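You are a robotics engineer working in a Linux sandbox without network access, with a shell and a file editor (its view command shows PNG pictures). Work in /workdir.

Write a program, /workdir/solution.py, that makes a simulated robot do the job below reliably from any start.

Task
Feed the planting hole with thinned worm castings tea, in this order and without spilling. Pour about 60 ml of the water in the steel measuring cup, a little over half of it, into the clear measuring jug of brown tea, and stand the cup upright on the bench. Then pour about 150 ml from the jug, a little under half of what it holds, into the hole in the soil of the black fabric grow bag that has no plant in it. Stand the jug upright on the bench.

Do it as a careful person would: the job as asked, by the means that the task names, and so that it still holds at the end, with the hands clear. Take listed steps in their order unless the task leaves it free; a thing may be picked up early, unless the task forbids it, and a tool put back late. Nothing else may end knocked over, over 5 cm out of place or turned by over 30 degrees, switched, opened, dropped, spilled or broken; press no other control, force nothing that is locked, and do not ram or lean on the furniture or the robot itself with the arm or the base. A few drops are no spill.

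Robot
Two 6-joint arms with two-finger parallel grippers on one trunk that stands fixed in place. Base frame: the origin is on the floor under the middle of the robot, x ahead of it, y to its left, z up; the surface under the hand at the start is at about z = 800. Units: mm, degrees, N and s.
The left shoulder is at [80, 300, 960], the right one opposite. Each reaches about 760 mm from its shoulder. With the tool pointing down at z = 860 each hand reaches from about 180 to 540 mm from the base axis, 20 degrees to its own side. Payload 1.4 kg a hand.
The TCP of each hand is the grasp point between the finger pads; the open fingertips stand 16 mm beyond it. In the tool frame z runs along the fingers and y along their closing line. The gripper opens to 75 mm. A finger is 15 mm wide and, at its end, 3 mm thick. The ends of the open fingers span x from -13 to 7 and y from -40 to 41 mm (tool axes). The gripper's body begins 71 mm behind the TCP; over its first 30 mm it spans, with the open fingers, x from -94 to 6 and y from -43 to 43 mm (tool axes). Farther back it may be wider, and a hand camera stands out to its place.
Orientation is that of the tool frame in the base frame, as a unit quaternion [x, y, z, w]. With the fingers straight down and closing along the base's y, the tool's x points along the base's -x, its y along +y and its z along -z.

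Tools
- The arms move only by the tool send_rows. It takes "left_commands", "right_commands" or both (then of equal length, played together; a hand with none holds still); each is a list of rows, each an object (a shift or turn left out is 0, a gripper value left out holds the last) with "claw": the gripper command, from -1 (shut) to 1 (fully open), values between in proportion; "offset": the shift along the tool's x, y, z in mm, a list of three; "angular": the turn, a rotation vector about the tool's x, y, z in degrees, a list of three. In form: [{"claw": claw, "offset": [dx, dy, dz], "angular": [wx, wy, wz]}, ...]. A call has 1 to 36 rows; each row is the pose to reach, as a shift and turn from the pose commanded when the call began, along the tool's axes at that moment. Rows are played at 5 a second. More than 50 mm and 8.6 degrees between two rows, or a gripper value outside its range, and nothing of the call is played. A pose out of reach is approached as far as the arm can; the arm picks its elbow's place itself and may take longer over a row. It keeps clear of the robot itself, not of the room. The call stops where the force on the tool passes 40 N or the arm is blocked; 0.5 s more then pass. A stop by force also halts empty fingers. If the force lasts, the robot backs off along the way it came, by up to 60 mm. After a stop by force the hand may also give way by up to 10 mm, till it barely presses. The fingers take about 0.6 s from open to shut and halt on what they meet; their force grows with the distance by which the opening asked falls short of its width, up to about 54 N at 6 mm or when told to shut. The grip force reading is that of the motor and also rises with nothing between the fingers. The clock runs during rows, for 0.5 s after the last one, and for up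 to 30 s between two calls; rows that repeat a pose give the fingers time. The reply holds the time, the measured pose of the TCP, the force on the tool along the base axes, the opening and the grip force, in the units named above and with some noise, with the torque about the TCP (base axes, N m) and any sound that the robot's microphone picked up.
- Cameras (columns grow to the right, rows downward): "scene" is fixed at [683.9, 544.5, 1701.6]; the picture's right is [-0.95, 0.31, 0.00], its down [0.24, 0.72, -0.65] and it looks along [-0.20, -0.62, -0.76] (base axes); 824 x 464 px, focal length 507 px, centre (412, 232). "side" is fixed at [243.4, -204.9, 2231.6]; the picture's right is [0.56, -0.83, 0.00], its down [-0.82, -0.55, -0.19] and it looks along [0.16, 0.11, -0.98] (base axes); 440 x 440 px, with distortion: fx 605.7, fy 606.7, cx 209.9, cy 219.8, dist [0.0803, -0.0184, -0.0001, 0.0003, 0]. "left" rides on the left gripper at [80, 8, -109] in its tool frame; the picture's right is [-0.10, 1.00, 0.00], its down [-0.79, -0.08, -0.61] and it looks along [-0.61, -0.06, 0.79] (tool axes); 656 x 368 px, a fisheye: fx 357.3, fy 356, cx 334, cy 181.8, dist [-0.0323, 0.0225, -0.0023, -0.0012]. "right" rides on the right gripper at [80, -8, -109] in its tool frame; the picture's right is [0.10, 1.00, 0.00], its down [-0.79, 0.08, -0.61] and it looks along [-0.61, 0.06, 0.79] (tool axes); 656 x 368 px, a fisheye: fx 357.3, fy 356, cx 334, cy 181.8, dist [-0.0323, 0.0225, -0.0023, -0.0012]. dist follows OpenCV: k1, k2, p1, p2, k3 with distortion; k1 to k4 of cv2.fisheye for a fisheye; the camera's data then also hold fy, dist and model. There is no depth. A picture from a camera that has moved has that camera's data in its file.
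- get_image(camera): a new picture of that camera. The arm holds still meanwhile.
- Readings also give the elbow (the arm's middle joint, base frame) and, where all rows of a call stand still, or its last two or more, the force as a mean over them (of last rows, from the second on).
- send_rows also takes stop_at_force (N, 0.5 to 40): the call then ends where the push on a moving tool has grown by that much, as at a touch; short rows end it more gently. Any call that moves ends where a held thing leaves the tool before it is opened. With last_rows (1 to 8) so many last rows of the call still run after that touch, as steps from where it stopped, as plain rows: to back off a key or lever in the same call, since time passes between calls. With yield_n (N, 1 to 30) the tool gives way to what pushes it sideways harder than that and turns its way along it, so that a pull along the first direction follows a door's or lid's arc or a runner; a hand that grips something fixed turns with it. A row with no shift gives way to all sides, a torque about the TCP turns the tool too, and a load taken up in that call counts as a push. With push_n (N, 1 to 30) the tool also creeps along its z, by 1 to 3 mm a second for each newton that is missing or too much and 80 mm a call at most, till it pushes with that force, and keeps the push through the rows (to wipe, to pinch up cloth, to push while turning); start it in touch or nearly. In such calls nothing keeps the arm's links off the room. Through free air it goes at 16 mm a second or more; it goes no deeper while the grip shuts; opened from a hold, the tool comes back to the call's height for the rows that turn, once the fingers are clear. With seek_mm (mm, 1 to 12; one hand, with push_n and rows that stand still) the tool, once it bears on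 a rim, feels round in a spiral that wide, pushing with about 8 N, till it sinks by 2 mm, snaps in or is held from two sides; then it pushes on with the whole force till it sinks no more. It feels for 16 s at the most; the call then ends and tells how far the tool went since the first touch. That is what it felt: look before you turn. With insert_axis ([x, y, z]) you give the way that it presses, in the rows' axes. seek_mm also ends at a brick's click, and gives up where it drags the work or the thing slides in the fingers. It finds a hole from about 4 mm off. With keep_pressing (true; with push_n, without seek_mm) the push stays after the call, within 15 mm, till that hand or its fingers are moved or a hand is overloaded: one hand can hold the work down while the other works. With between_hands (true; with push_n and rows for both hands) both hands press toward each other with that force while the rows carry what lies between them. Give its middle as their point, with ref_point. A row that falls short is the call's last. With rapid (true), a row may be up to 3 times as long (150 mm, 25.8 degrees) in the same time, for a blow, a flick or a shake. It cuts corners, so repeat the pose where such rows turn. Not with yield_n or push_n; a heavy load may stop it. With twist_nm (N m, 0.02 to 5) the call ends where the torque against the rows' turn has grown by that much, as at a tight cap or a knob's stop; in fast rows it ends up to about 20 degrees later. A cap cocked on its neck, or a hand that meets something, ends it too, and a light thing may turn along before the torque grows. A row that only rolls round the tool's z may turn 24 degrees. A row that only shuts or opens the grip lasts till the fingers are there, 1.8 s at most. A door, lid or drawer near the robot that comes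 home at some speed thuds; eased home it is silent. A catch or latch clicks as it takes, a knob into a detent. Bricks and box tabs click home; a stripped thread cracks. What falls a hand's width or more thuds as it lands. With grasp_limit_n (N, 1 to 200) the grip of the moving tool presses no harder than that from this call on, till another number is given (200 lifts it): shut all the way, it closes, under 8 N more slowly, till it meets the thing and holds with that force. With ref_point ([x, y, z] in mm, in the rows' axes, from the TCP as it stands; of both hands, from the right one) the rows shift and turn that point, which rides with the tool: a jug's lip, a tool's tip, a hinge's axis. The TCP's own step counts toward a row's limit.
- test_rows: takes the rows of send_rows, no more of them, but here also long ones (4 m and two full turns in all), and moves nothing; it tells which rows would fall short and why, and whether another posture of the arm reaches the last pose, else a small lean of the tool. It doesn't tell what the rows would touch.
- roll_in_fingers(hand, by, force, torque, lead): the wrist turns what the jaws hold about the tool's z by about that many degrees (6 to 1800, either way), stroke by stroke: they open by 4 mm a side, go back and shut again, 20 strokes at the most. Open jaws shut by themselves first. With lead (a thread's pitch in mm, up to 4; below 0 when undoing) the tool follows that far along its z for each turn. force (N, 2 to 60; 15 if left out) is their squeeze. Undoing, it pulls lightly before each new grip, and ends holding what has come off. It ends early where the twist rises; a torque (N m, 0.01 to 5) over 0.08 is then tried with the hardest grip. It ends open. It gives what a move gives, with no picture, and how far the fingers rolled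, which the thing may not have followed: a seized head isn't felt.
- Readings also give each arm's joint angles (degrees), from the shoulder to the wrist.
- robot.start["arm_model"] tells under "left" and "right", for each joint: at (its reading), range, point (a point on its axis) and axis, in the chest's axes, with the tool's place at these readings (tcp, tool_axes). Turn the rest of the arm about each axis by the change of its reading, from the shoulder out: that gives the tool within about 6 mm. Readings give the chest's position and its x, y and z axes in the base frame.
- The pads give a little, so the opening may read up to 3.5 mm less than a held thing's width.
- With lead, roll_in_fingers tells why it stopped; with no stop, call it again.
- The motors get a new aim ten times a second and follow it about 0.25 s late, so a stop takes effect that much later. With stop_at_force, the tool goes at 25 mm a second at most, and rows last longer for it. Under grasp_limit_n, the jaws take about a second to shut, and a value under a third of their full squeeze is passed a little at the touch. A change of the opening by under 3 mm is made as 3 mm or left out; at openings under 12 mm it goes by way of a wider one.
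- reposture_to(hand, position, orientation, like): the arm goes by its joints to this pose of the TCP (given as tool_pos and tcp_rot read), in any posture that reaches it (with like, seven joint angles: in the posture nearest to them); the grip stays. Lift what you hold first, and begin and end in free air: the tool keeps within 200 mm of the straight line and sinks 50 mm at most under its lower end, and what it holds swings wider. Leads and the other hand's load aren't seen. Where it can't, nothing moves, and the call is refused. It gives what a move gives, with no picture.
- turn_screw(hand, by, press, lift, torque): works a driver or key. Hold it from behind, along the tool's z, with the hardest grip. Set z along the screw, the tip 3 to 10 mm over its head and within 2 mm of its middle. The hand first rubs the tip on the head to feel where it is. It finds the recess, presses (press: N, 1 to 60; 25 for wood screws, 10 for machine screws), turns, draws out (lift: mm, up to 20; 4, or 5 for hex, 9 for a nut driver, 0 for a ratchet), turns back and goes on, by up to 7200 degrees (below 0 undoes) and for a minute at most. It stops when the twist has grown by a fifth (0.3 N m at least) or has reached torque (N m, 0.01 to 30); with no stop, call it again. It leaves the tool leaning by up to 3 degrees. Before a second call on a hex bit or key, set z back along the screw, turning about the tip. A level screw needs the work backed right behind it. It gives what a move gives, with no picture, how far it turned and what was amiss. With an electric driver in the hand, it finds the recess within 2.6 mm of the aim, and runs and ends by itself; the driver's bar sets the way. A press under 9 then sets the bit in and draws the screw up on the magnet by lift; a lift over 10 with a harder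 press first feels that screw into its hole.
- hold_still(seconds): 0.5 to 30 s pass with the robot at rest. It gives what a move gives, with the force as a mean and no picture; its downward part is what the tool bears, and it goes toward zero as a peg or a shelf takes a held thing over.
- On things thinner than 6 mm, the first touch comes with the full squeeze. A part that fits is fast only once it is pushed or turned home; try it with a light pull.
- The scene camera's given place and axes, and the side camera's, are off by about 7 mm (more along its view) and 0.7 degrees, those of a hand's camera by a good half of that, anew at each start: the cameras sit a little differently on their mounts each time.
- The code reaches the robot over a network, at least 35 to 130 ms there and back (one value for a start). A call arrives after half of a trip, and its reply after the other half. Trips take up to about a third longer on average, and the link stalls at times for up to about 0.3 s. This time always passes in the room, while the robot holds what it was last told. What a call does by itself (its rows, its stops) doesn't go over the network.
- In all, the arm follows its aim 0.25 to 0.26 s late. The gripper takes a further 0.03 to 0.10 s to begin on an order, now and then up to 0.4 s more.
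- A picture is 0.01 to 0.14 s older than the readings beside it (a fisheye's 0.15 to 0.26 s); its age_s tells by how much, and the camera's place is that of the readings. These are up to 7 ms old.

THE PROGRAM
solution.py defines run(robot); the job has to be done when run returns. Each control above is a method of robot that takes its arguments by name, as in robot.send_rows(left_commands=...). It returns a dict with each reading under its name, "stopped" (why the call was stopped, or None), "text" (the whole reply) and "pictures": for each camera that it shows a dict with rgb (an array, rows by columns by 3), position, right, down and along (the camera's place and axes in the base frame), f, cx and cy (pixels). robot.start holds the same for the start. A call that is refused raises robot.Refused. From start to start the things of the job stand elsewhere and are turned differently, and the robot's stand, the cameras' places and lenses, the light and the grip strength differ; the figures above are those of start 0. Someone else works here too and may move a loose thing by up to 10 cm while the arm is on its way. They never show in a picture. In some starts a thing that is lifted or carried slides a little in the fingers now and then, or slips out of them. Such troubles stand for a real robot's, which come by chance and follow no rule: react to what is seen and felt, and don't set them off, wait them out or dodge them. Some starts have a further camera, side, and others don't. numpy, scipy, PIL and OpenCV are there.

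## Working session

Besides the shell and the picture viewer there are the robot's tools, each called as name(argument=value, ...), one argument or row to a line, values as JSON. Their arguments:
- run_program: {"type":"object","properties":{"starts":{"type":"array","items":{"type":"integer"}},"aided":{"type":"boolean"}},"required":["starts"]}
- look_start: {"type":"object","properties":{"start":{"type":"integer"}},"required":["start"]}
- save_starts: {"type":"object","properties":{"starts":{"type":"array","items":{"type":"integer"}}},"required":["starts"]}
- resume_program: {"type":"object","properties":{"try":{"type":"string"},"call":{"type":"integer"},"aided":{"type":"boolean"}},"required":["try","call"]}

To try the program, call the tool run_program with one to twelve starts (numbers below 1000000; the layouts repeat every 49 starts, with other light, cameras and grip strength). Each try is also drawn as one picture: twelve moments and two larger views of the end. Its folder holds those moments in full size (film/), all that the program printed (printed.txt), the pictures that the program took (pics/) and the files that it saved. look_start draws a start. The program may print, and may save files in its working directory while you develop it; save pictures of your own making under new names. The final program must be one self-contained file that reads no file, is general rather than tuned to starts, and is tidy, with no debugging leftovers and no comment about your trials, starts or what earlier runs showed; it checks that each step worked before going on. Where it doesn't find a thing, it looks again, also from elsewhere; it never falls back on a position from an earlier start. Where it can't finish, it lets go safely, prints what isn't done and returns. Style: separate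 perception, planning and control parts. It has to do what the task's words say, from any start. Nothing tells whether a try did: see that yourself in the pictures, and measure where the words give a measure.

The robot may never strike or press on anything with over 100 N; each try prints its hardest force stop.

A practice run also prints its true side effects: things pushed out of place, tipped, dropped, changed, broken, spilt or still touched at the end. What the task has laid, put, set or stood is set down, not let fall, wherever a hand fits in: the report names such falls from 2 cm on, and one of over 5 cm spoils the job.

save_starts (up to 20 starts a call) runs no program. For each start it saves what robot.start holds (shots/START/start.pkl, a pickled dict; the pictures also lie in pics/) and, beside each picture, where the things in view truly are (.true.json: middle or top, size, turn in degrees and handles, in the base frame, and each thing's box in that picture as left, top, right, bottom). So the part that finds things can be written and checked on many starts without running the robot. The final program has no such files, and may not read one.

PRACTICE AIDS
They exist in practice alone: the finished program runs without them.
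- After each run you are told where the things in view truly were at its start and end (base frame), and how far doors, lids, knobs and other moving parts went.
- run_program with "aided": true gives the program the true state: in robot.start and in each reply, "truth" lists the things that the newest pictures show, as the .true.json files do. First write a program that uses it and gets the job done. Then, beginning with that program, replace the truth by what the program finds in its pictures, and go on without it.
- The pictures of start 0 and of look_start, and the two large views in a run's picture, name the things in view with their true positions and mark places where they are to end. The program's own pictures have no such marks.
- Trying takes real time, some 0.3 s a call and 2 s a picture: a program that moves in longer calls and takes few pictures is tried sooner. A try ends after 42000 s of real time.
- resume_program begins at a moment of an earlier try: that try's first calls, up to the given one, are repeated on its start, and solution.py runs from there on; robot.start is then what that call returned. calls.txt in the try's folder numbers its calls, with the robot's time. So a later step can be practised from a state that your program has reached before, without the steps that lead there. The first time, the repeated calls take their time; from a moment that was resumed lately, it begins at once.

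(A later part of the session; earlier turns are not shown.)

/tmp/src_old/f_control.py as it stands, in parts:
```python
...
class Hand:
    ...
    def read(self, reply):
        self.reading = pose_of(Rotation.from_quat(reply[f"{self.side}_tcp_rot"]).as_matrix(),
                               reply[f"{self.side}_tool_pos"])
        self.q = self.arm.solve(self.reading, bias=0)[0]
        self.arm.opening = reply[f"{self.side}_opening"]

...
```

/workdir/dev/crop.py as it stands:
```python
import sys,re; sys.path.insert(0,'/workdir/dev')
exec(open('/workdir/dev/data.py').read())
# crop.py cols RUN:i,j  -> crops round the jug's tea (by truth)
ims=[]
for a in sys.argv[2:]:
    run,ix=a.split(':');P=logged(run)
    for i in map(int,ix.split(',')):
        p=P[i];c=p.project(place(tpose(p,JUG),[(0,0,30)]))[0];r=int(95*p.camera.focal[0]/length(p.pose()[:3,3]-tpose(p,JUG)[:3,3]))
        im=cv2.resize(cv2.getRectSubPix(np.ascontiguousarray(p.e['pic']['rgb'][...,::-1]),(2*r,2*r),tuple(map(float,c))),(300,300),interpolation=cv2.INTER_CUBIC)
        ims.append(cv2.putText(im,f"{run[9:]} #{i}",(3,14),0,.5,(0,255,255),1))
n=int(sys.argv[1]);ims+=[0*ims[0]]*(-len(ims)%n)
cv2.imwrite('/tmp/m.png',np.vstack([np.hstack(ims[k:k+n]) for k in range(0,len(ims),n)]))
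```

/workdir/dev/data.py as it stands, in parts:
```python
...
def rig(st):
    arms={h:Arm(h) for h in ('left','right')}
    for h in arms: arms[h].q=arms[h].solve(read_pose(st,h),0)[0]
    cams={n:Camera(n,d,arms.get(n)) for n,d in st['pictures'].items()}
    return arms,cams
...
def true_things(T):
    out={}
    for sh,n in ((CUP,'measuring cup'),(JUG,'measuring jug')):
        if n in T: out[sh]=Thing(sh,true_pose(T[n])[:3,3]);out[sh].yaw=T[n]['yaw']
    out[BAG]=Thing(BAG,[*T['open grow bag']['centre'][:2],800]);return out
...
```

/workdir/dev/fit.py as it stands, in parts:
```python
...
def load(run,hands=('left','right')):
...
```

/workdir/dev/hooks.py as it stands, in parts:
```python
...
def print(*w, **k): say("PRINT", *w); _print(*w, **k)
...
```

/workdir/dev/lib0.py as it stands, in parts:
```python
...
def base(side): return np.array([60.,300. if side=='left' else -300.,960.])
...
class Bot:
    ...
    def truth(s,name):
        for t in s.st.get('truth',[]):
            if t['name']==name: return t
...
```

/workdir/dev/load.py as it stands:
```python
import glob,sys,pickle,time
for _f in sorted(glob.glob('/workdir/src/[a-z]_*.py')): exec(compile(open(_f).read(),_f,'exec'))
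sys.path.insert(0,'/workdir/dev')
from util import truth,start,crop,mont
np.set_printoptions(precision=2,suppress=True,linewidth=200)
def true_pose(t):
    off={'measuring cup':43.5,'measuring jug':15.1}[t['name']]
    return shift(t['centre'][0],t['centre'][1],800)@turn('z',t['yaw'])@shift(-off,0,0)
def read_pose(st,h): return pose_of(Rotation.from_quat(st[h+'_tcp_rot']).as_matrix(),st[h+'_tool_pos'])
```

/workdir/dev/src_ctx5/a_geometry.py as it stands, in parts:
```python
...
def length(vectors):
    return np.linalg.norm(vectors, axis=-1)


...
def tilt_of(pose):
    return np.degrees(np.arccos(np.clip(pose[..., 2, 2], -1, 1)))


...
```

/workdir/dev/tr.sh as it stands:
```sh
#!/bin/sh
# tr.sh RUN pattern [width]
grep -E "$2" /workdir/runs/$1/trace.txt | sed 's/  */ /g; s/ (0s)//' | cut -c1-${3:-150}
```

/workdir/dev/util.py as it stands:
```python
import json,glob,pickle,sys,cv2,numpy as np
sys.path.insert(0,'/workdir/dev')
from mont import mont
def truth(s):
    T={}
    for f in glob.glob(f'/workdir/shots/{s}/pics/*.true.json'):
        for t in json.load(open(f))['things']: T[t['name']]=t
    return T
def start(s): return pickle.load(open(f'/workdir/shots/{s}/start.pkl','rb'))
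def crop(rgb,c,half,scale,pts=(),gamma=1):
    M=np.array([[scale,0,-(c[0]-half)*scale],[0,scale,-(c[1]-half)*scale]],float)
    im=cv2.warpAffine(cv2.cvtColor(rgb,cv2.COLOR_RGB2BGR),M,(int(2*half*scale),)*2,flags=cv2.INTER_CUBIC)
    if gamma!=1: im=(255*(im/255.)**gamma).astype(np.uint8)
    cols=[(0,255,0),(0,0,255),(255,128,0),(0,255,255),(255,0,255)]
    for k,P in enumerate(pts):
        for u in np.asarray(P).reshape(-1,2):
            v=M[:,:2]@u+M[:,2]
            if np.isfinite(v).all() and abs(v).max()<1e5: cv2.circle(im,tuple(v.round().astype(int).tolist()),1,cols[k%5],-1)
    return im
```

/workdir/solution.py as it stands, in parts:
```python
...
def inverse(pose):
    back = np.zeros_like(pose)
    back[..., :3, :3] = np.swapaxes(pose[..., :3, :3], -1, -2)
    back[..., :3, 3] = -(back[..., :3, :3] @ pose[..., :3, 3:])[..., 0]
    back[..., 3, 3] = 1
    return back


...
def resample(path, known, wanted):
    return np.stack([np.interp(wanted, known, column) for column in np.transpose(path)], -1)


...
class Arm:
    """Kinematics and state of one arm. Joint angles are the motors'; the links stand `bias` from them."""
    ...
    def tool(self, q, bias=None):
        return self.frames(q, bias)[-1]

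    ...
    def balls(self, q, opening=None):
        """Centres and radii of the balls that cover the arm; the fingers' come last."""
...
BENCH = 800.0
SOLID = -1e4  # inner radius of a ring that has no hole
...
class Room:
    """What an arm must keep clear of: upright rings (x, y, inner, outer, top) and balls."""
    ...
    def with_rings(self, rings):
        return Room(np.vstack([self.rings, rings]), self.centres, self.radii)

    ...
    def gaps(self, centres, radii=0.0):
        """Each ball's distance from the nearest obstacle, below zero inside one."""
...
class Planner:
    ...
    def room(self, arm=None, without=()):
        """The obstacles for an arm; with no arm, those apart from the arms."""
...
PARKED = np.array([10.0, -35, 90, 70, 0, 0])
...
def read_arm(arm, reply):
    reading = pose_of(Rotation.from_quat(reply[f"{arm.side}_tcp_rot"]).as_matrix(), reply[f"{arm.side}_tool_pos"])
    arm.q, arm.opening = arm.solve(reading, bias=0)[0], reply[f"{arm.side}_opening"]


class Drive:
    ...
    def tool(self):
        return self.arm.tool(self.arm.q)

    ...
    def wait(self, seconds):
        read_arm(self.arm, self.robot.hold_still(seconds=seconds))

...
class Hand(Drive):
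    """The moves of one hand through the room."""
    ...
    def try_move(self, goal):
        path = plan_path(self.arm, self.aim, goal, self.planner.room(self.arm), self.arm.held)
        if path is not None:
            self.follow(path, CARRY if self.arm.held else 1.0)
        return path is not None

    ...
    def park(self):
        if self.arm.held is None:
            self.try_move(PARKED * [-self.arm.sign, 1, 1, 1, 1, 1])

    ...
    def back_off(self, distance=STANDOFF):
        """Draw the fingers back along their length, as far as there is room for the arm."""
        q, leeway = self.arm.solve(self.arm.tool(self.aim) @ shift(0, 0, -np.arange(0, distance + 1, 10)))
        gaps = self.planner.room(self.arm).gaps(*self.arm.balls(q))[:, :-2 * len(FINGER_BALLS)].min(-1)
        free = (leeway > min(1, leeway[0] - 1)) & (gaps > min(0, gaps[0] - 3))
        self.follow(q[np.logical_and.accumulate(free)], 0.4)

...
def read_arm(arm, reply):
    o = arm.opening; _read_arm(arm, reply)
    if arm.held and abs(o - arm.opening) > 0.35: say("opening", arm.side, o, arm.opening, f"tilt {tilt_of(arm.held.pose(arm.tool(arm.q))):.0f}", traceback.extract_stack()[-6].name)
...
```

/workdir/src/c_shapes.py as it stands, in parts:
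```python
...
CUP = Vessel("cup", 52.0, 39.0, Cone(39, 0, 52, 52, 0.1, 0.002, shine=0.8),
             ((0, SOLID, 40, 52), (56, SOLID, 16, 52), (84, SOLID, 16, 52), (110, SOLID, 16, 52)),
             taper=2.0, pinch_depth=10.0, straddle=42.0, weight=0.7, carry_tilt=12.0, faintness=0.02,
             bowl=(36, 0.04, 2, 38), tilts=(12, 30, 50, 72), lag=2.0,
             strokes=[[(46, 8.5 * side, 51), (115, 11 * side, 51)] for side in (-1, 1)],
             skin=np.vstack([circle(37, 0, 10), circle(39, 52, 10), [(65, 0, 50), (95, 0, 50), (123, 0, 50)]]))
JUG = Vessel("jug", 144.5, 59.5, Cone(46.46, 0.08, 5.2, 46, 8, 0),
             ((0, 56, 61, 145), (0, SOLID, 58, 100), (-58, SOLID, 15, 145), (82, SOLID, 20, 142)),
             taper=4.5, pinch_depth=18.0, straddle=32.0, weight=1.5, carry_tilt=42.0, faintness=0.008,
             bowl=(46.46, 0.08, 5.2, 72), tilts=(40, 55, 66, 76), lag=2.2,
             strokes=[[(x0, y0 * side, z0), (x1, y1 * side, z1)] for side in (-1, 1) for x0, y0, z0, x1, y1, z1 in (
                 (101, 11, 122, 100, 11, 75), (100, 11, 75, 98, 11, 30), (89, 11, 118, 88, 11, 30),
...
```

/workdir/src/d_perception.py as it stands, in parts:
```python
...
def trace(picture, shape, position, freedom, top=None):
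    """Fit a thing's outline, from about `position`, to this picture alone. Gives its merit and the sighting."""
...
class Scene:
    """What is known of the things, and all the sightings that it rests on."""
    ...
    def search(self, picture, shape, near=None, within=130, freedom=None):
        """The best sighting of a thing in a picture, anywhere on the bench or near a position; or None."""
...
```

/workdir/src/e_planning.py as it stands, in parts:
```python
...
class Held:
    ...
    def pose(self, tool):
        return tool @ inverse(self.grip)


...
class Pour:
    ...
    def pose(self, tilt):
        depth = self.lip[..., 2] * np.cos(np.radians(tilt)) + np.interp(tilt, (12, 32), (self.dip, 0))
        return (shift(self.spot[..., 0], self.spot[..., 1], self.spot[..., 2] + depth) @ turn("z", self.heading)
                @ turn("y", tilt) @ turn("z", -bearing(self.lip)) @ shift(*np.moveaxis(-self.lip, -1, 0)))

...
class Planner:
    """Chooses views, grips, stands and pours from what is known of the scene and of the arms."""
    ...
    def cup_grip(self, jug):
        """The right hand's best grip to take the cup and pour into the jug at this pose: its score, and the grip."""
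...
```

View /tmp/m.png

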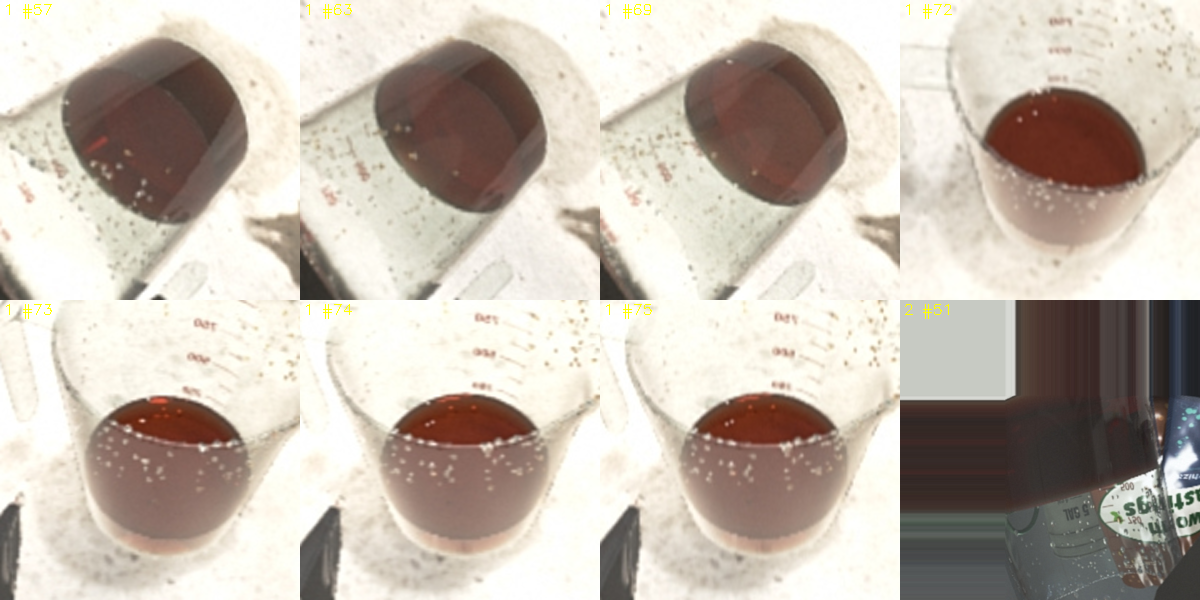

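```bash
cd /workdir
dev/tr.sh 027_start3 "fit|go |pouring|PRINT|take|opening|SLID|record" 160 | awk '$1>130 && $1<260'; echo; dev/tr.sh 027_start16 "fit|go |pouring|PRINT|take|opening|SLID|record|lifted|feel|down" 140 | awk '$1>120 && $1<830' | sed 's/ ([0-9.]*s)//'
```

```text
 131.8 fit cup pic 17 0.62 [-1.4 0.1 -2.6] ang 1 tilt 0.0>0.8 (0.4s)
 137.5 fit cup pic 18 0.54 [-0.1 -2.6 -2.6] ang 3 tilt 0.0>2.3 (0.4s)
 157.3 opening right 6.5 6.1 tilt 0 slide
 157.3 fit cup pic 19 0.61 [5.4 4.1 0.4] ang 8 tilt 0.1>2.4 (0.4s)
 157.3 take right cup grip az -49 lean 43 q [ 38.7 4.7 129.5 -1.1 14.7 10.7] (1s)
 176.1 opening right 6.1 5.0 tilt 12 move
 178.7 record cup done 0.0 lag 0.0
 178.7 go 34.5 43.9 36.0 [583.7 -68.9 940.5] 300 pic 24 open 5.0 ERR top [12.6 -2.4 -2.3] rot [ 3.1 -3.5 0.3] tilt 14
 178.7 fit cup pic 25 0.65 [ 5.5 4.1 -3. ] ang 4 tilt 12.1>12.7 (0.4s)
 182.2 opening right 5.0 4.4 tilt 27 h
 182.2 fit cup pic 26 0.54 [ 5.3 3.4 -0.7] ang 6 tilt 27.1>28.4 (0.4s)
 202.1 pouring 43.9 pic 27 open 4.4 ERR top [10.1 -3.8 -0.4] rot [ 4.2 -4.6 -3.2] tilt 46
 208.9 record cup done 42.6 lag -0.0
 208.9 go 43.9 50.2 17.4 [583.7 -68.9 940.5] 300 pic 29 open 4.2 ERR top [ 6.1 -4.4 0. ] rot [ 4.3 -5.2 0.8] tilt 15
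 208.9 fit cup pic 30 0.58 [ 6.1 2.9 -0.2] ang 6 tilt 12.2>13.9 (0.4s)
 208.9 pouring 13.9 pic 31 open 4.2 ERR top [ 5.2 -4.5 0.6] rot [1.1 0.3 1.8] tilt 15
 208.9 PRINT Held up: the right arm cannot reach along a straight move.
 227.9 fit cup pic 33 0.57 [-0.4 0.2 2.6] ang 4 tilt 0.2>4.0 (0.4s)

 121.2 fit cup pic 17 0.47 [ 4.5 1.3 -0.6] ang 2 tilt 0.0>1.8
 129.6 fit cup pic 18 0.55 [ 0.6 -1.3 0.5] ang 1 tilt 0.0>0.9
 143.8 opening right 8.8 7.3 tilt 0 slide
 143.8 fit cup pic 19 0.65 [15.1 3.6 -8.2] ang 6 tilt 0.1>0.5
 143.8 lifted pic 20 open 7.3 ERR top [-12.1 -6.6 3.8] rot [ 1.4 -5.7 13.3] tilt 6
 143.8 take right cup grip az -62 lean 55 q [ 30.6 16.4 123.9 -14.1 19.2 8.5]
 159.3 ** SLID cup [-3.7 -1.9 2.1] [5.4 9.2 3.6] opening 5.9
 159.3 opening right 7.3 5.9 tilt 12 move
 163.2 record cup done 0.0 lag 0.0
 163.2 go 34.5 43.9 36.0 [ 655.1 -153.7 940.5] 280 pic 24 open 5.9 ERR top [-11. -7.9 0.6] rot [ 2.7 -19.2 17.1] tilt 21
 163.2 fit cup pic 25 0.62 [17.2 3.4 -9.7] ang 4 tilt 12.4>14.5
 163.2 PRINT Held up: the cup has slid in the fingers.
 181.7 opening right 5.9 4.5 tilt 0 move
 181.7 fit cup pic 27 0.52 [ 16.5 8.1 -10.2] ang 9 tilt 0.2>7.9
 196.7 feel [3, 3, 2, 2, 3, 11, 18]
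 196.7 down pic 28 open 4.2 ERR top [-26. -4.6 7.2] rot [ -3.9 -21.6 23.6] tilt 23
 203.1 set_down [ 475.1 -150. ] yaw 180
 244.7 fit cup pic 33 0.49 [ 1. 5.3 -0.1] ang 2 tilt 0.0>1.9
 250.4 fit cup pic 34 0.48 [4. 3.7 1.7] ang 2 tilt 0.0>1.5
 261.3 opening right 8.8 5.9 tilt 0 slide
 261.3 fit cup pic 35 0.59 [20.4 9.1 -8.9] ang 5 tilt 0.4>2.4
 261.3 PRINT Held up: the cup has slid in the fingers.
 279.5 fit cup pic 37 0.57 [ 4.2 1.5 -1.7] ang 2 tilt 0.5>1.5
 295.7 feel [1, 2, 2, 2, 1, 6, 13]
 295.7 down pic 38 open 5.9 ERR top [-13.5 -18.6 6.9] rot [ 9.1 -6.6 23.6] tilt 13
 302.2 set_down [ 474.7 -150. ] yaw -140
 342.5 fit cup pic 42 0.47 [ 1.6 11.9 -1.3] ang 2 tilt 0.0>2.0
 342.5 PRINT Held up: the cup does not show where it was.
 379.4 fit cup pic 45 0.49 [ 1.6 11.4 -1.5] ang 3 tilt 0.0>2.2
 389.4 fit cup pic 46 0.53 [-1.6 7.3 -0.7] ang 2 tilt 0.0>1.7
 407.6 opening right 8.8 8.4 tilt 1 slide
 409.1 fit cup pic 47 0.71 [ 4. 8.6 -1.7] ang 3 tilt 0.1>2.7
 409.1 lifted pic 48 open 8.4 ERR top [ -1.4 -11.9 1.5] rot [1.5 1.2 5. ] tilt 3
 409.1 take right cup grip az -77 lean 53 q [ 14.8 10.8 129.3 -9.1 -28.2 -28.6]
 435.6 record cup done 0.0 lag 0.0
 435.6 go 34.5 43.9 36.0 [ 661.1 -151.8 940.5] 300 pic 52 open 8.4 ERR top [-6.4 -8.5 -0.7] rot [4.2 0.6 4.2] tilt 16
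 435.6 fit cup pic 53 0.74 [-0.2 1.9 -0. ] ang 3 tilt 12.3>13.6
 438.9 fit cup pic 54 0.74 [ 1. 0.7 -0.4] ang 3 tilt 27.1>28.0
 447.8 opening right 8.4 8.0 tilt 42 h
 459.8 pouring 43.8 pic 55 open 8.0 ERR top [ -5.1 -10.1 -0.7] rot [ 4.6 -1.6 2.1] tilt 47
 466.2 record cup done 44.0 lag -0.6
 466.2 go 43.8 49.6 16.0 [ 661.1 -151.8 940.5] 300 pic 57 open 8.0 ERR top [ -5.3 -10.5 -1.6] rot [4.3 0.5 4.2] tilt 16
 466.2 fit cup pic 58 0.72 [ 1.6 2.6 -0.4] ang 3 tilt 12.1>14.1
 470.7 fit cup pic 59 0.74 [0.4 0.9 0. ] ang 6 tilt 36.6>39.1
 474.1 pouring 39.8 pic 60 open 8.0 ERR top [ -7.3 -11.4 -1.1] rot [ 0.7 1.4 -1.5] tilt 41
 477.5 opening right 8.0 7.3 tilt 12 h
 477.5 PRINT Held up: the right arm cannot reach along a straight move.
 496.1 fit cup pic 62 0.58 [ 8.4 6.6 -8.1] ang 10 tilt 0.1>4.3
 515.5 feel [-2, -2, -1, -2, -2, 6, 12]
 515.5 down pic 63 open 7.0 ERR top [ -3. -24.4 9.5] rot [10.6 -2.1 14. ] tilt 12
 522.0 set_down [ 474.2 -150. ] yaw -120
 596.5 fit cup pic 71 0.47 [-2.2 6.4 -1.4] ang 2 tilt 0.0>1.8
 596.5 PRINT Held up: the cup does not show where it was.
 634.9 fit cup pic 74 0.55 [-2. 7.3 -1.6] ang 3 tilt 0.0>2.1
 645.9 fit cup pic 75 0.59 [-1.8 6.3 -1.9] ang 1 tilt 0.0>1.0
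 664.2 opening right 8.4 6.6 tilt 0 slide
 664.2 fit cup pic 76 0.55 [ 4.5 21.6 -11.9] ang 4 tilt 0.4>2.2
 664.2 PRINT Held up: the cup has slid in the fingers.
 676.0 fit cup pic 78 0.63 [-0.1 0. -0.4] ang 2 tilt 0.4>1.0
 694.9 feel [-1, 1, 2, 1, 1, 4, 11]
 694.9 down pic 79 open 6.3 ERR top [ 4.2 -28. 9.7] rot [ 9.7 1. 15. ] tilt 10
 701.3 set_down [ 473.6 -150. ] yaw -100
 744.1 fit cup pic 83 0.54 [ 6.3 -8.6 -2.5] ang 1 tilt 0.0>0.8
 755.2 fit cup pic 84 0.57 [-2.4 -2. -1.4] ang 5 tilt 0.0>0.4
 772.5 fit cup pic 85 0.72 [ 5.6 -6.7 -2.4] ang 4 tilt 0.4>2.4
 772.5 lifted pic 86 open 7.0 ERR top [-1. -0.1 1.1] rot [ 0.7 -0.5 -7.2] tilt 2
 772.5 take right cup grip az -57 lean 52 q [ 29.7 19.2 113.4 21.1 52.1 58.4]
 804.2 record cup done 44.9 lag -0.6
 804.2 go 46.7 46.7 0.0 [ 645.6 -109.5 940.5] 100 pic 90 open 7.0 ERR top [-4.2 -4. 0.2] rot [-1.5 1.8 -7.7] tilt 13
 804.2 fit cup pic 91 0.73 [ 4.7 -0.2 -2. ] ang 3 tilt 11.7>11.7
 809.1 fit cup pic 92 0.71 [-3.8 1. 0.9] ang 3 tilt 39.6>39.8
 826.2 pouring 46.6 pic 93 open 7.0 ERR top [-4.2 -7.7 -0.2] rot [-0.3 -0.4 -1.4] tilt 47
```

```bash
cd /workdir && cat > dev/cupstats.py <<'E'
import sys,re,glob
rows=[]
for f in sorted(sum((glob.glob(f'/workdir/runs/{b}_*/trace.txt') for b in sys.argv[1:]),[])):
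    L=open(f).read().splitlines();cur=None
    for l in L:
        m=re.search(r'grip +right (\d+\.\d)',l)
        if m and float(m[1])<15: first=float(m[1]);t0=float(l.split()[0])
        m=re.search(r'take right cup +grip az (\S+) lean (\S+)',l)
        if m: cur=[int(m[2]),int(m[1]),f.split('/')[3],first]
        m=re.search(r' down pic \d+ open (\S+).*tilt (\d+)',l)
        if m and cur: rows.append(cur+[float(m[1]),int(m[2]),int(float(l.split()[0])-t0)]);cur=None
for r in sorted(rows): print("lean %d az %d %s %.1f>%.1f tilt %d %ds"%tuple(r),end=' | ')
E
python3 dev/cupstats.py 016 017 026 027 | sed 's/_start/:/g'
```

```text
lean 14 az -125 026:1 4.8>3.9 tilt 4 99s | lean 14 az 51 027:40 4.6>4.2 tilt 4 145s | lean 15 az 88 027:1 5.3>4.5 tilt 1 116s | lean 16 az 52 026:1 5.3>5.6 tilt 0 170s | lean 23 az -56 027:8 4.6>4.3 tilt 1 149s | lean 24 az -64 026:8 4.6>4.3 tilt 3 144s | lean 25 az -52 017:29 5.0>5.0 tilt 1 106s | lean 25 az 72 017:1 5.6>5.0 tilt 0 169s | lean 29 az 46 026:34 5.3>3.7 tilt 2 184s | lean 31 az -45 027:27 4.9>3.8 tilt 0 114s | lean 31 az 43 026:34 5.6>2.8 tilt 2 103s | lean 33 az -43 026:27 5.5>5.2 tilt 0 146s | lean 33 az -42 026:12 5.4>3.2 tilt 2 125s | lean 33 az 111 026:2 5.0>4.8 tilt 3 114s | lean 34 az 31 027:34 5.9>4.3 tilt 2 154s | lean 35 az -48 017:27 4.9>4.9 tilt 1 119s | lean 35 az 42 026:20 4.9>4.9 tilt 1 155s | lean 35 az 52 016:3 5.7>4.2 tilt 10 118s | lean 35 az 112 027:2 5.4>5.1 tilt 0 146s | lean 43 az -49 027:3 6.5>4.4 tilt 1 94s | lean 43 az -48 026:3 6.3>4.4 tilt 1 56s | lean 45 az -131 016:0 6.8>6.2 tilt 3 101s | lean 45 az -49 016:10 6.8>5.9 tilt 5 100s | lean 45 az -49 016:11 7.1>6.6 tilt 4 105s | lean 45 az -49 016:6 7.0>6.3 tilt 5 128s | lean 45 az -49 017:12 6.2>4.0 tilt 18 108s | lean 45 az -49 017:3 6.9>6.3 tilt 4 71s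 | lean 45 az -49 017:48 6.8>5.1 tilt 7 103s | lean 45 az 49 016:7 6.8>6.5 tilt 1 92s | lean 45 az 49 016:8 7.3>6.5 tilt 6 109s | lean 45 az 49 017:3 6.9>4.0 tilt 15 134s | lean 45 az 49 017:30 6.9>6.3 tilt 3 112s | lean 45 az 49 017:34 6.2>5.0 tilt 12 100s | lean 45 az 49 017:37 5.8>5.5 tilt 2 129s | lean 45 az 49 017:8 6.5>4.1 tilt 12 100s | lean 45 az 51 016:9 5.0>4.6 tilt 4 105s | lean 51 az -35 027:3 5.9>4.8 tilt 21 146s | lean 51 az 46 026:3 5.9>4.8 tilt 17 152s | lean 52 az -57 027:16 7.3>6.6 tilt 4 133s | lean 53 az -77 027:16 8.8>7.0 tilt 12 112s | lean 53 az 61 027:9 7.3>4.6 tilt 14 159s | lean 54 az 54 027:42 7.0>6.7 tilt 4 124s | lean 55 az -62 027:16 8.8>4.2 tilt 23 57s | 
```

```bash
cd /workdir; cat > /tmp/t.py <<'E'
import sys
exec(open('/workdir/dev/data.py').read())
ALL=CUP_GRIPS;lean=(180-tilt_of(ALL)).round()
rows=[]
for s in range(49):
    st=start(s);arms,cams=rig(st);sc=Scene();sc.things=true_things(truth(s))
    P=Planner(sc,arms['left'],arms['right']);o=[]
    for m in (16,26,36,46):
        CUP_GRIPS=ALL[lean<=m];o.append(max(P.cup_grip(P.pose(JUG))[0],-9))
    rows.append((length(P.pose(JUG)[:2,3]-P.right.base[:2]),length(P.pose(CUP)[:2,3]-P.right.base[:2]),s,*o))
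print(*["d%.0f c%.0f s%d: %.0f %.0f %.0f %.0f |"%r for r in sorted(rows)])
E
OMP_NUM_THREADS=1 python3 /tmp/t.py
```

```text
d455 c314 s1: 42 42 42 42 | d460 c285 s4: 40 40 40 40 | d466 c266 s40: 40 40 40 40 | d474 c270 s19: 40 40 40 40 | d478 c296 s31: 39 39 39 39 | d478 c277 s45: 38 38 38 38 | d483 c328 s33: 31 41 41 41 | d486 c344 s41: 29 40 40 40 | d487 c297 s43: 30 41 41 41 | d487 c318 s5: 30 41 41 41 | d490 c281 s22: 26 41 41 41 | d492 c290 s25: 21 34 42 42 | d493 c371 s38: 19 41 41 41 | d494 c330 s21: 21 28 30 30 | d497 c340 s15: 1 41 41 41 | d498 c395 s47: 5 41 41 41 | d499 c252 s32: 16 41 41 41 | d506 c340 s36: 7 38 38 38 | d509 c330 s27: 3 38 39 39 | d511 c390 s23: -9 26 42 42 | d512 c344 s28: -9 35 42 42 | d515 c375 s7: -9 22 42 42 | d516 c250 s29: -9 27 27 27 | d521 c326 s8: -9 30 42 42 | d523 c385 s39: -9 30 41 41 | d524 c340 s17: -9 29 38 38 | d526 c362 s35: -9 30 41 41 | d531 c351 s34: -9 30 42 42 | d532 c364 s2: -9 30 42 42 | d539 c403 s14: -9 20 37 37 | d539 c362 s12: -9 22 36 36 | d541 c435 s10: -9 16 36 36 | d541 c340 s13: -9 17 36 36 | d542 c351 s20: -9 18 36 36 | d544 c335 s44: -9 15 34 34 | d551 c419 s18: -9 6 34 34 | d553 c342 s46: -9 3 32 42 | d554 c444 s30: -9 -9 36 36 | d555 c502 s26: -9 -9 36 36 | d570 c410 s6: -9 -9 17 42 | d576 c365 s11: -9 -9 22 31 | d587 c395 s24: -9 -9 11 41 | d588 c395 s3: -9 -9 7 29 | d600 c389 s0: -9 -9 4 27 | d604 c460 s9: -9 -9 -9 27 | d606 c456 s37: -9 -9 -9 27 | d614 c444 s16: -9 -9 -9 24 | d626 c428 s42: -9 -9 -9 9 | d641 c435 s48: -9 -9 -9 3 |
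```

```bash
cd /workdir && cat > dev/x5.py <<'E'


def run(robot):
    import pickle
    rng = np.random.default_rng(int(abs(robot.start["left_tool_pos"][0]) * 10))
    L, R = Arm("left"), Arm("right")
    for a in (L, R): read_arm(a, robot.start)
    P = Planner(Scene(), L, R)
    hl, hr = (Hand(robot, a, P, None) for a in (L, R)); hl.other, hr.other = hr, hl
    for h in (hr, hl):
        h.back_off(110); h.park()
    out = []
    def gap(qr):
        c1, r1 = L.balls(L.q); c2, r2 = R.balls(qr)
        return (length(c1[:, None] - c2[..., None, :, :]) - r1[:, None] - r2).min((-1, -2))
    def rows_of(qs):
        rows = []
        for T in R.tool(qs):
            s = inverse(hr.sent) @ T
            rows.append({"offset": s[:3, 3].tolist(), "angular": Rotation.from_matrix(s[:3, :3]).as_rotvec(degrees=True).tolist()})
        return rows
    try:
        for k in range(7):
            while True:
                q = rng.uniform([-70, -10, 40, -20, -55, -70], [-30, 50, 110, 60, 40, 70])
                if P.room(L).gaps(*L.balls(q)).min() > 60 and hl.try_move(q): break
            hl.wait(0.5)
            goals = rng.uniform([-40, -60, 25, -60, -60, -105], [70, 70, 155, 80, 60, 105], (4000, 6))
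            goals = goals[gap(goals) < -10][:30]
            for g in goals:
                path = np.linspace(R.q, g, 600); gs = gap(path)
                a, b = np.argmax(gs < 130), np.argmax(gs < -5)
                idx = np.r_[np.linspace(0, a, 7)[1:-1], np.linspace(a, b, 31)].astype(int)
                rep = robot.test_rows(right_commands=rows_of(path[idx]))
                out.append(dict(ql=L.q.copy(), path=path[idx], gaps=gs[idx], text=rep["text"]))
        print(out[0]["text"][:900])
        # what a real call does when it falls short
        free = Room().with_rings([(0, 0, SOLID, 1e5, BENCH + 260)])
        for e in out[-30:]:
            path = np.linspace(R.q, e["path"][np.argmax(e["gaps"] < 22)], 60)
            if "other arm" in e["text"] and free.gaps(*R.balls(path)).min() > 10:
                n = 36
                qs = resample(np.vstack([path, path[::-1]]), np.arange(120), np.linspace(0, 100, n + 1)[1:])
                if "other arm" not in robot.test_rows(right_commands=rows_of(qs))["text"]: continue
                try: rep = robot.send_rows(right_commands=rows_of(qs))
                except robot.Refused as r: continue
                print(rep["text"][:400], [k for k in rep if "reach" in k], rep["stopped"]); read_arm(R, rep); print("wanted", qs[-1], "got", R.q)
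                rep = robot.send_rows(right_commands=[{}] * 3); read_arm(R, rep); print("then", R.q)
                break
    finally:
        pickle.dump(out, open("out.pkl", "wb"))
E
cat src/[a-f]_*.py dev/x5.py > solution.py
```

```text
(no output)
```

run_program(
  starts=[0,2],
  aided=true,
)

```text
start 0: the simulator could not run this start; take another

start 2: the simulator could not run this start; take another
```

```bash
cd /workdir; ls -d runs/028* && ls runs/028*; tail -5 runs/028*/printed.txt runs/028*/calls.txt
```

```text
runs/028_start0
runs/028_start2
runs/028_start0:
pics
printed.txt
solution.py

runs/028_start2:
pics
printed.txt
solution.pytail: option used in invalid context -- 5
```

```bash
cd /workdir
cat runs/028*/printed.txt | head -5; grep -l test_rows dev/*.py runs/*/solution.py | head -5; grep -h -i -m2 "fall short\|would reach\|all rows\|test" runs/00*/printed.txt | cut -c1-500 | head -8; cat > /tmp/t.py <<'E'
exec(open('/workdir/dev/load.py').read())
L,R=Arm('left'),Arm('right');R.q=PARKED*[-1,1,1,1,1,1];P=Planner(Scene(),L,R)
q=np.random.default_rng(0).uniform([-70,-10,40,-20,-55,-70],[-30,50,110,60,40,70],(3000,6));print('best gap',P.room(L).gaps(*L.balls(q)).min(-1).max())
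E
timeout 60 python3 /tmp/t.py; cat dev/load.py; grep -h '!!' runs/027_start{8,27}/trace.txt | sed -n '1p;12p' | cut -c1-260; grep -n " 45[0-9]\.\| 46[0-4]\." runs/027_start27/calls.txt; ls runs/027_start2/pics | head -4; cat runs/027_start2/pics/$(ls runs/027_start2/pics | grep json | sed -n 20p) | head -c 600
```

```text
dev/x5.py
runs/004_start0/solution.py
runs/028_start0/solution.py
runs/028_start2/solution.py
{'stopped': None, 'text': 'right hand would fall short: row 1 (row 1: joint 4 at its end (1 is at the shoulder); short by 491.0 mm and 0.0 degrees; no clear posture reaches the last pose from here)', 'right hand would fall short': 'row 1 (row 1: joint 4 at its end (1 is at the shoulder); short by 491.0 mm and 0.0 degrees; no clear posture reaches the last pose from here)', 'truth': [{'name': 'measuring cup', 'centre': [426.0, -239.0, 826.0], 'size': [165.0, 78.0, 52.0], 'yaw': 121.0, 'tilt': 0, 
best gap -7.000000576787443
import glob,sys,pickle,time
for _f in sorted(glob.glob('/workdir/src/[a-z]_*.py')): exec(compile(open(_f).read(),_f,'exec'))
sys.path.insert(0,'/workdir/dev')
from util import truth,start,crop,mont
np.set_printoptions(precision=2,suppress=True,linewidth=200)
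def true_pose(t):
    off={'measuring cup':43.5,'measuring jug':15.1}[t['name']]
    return shift(t['centre'][0],t['centre'][1],800)@turn('z',t['yaw'])@shift(-off,0,0)
def read_pose(st,h): return pose_of(Rotation.from_quat(st[h+'_tcp_rot']).as_matrix(),st[h+'_tool_pos'])
 527.9 !! [('left hand out of reach, approached as far as the arm can', 'row 7 (row 7: the arm would meet the other arm; short by 12.0 mm and 1.0 degrees)')]
 538.5 !! [('left hand out of reach, approached as far as the arm can', 'row 1 (row 1: the arm would meet the other arm; short by 5.0 mm and 1.0 degrees)')]
224:224 451.3 s send_rows
225:225 452.7 s send_rows
226:226 452.9 s get_image
227:227 457.2 s send_rows
228:228 458.5 s hold_still
229:229 461.1 s hold_still
230:230 461.2 s get_image
231:231 463.7 s send_rows
000_left.json
000_left.png
000_right.json
000_right.png
{"position": [215.5, -62.2, 945.0], "right": [0.0381, 0.9923, -0.1183], "down": [0.3205, 0.1001, 0.9419], "along": [0.9465, -0.0738, -0.3143], "f": 357.3, "cx": 334.0, "cy": 181.8, "fy": 356.0, "dist": [-0.0323, 0.0225, -0.0023, -0.0012], "model": "fisheye", "age_s": 0.189}
```

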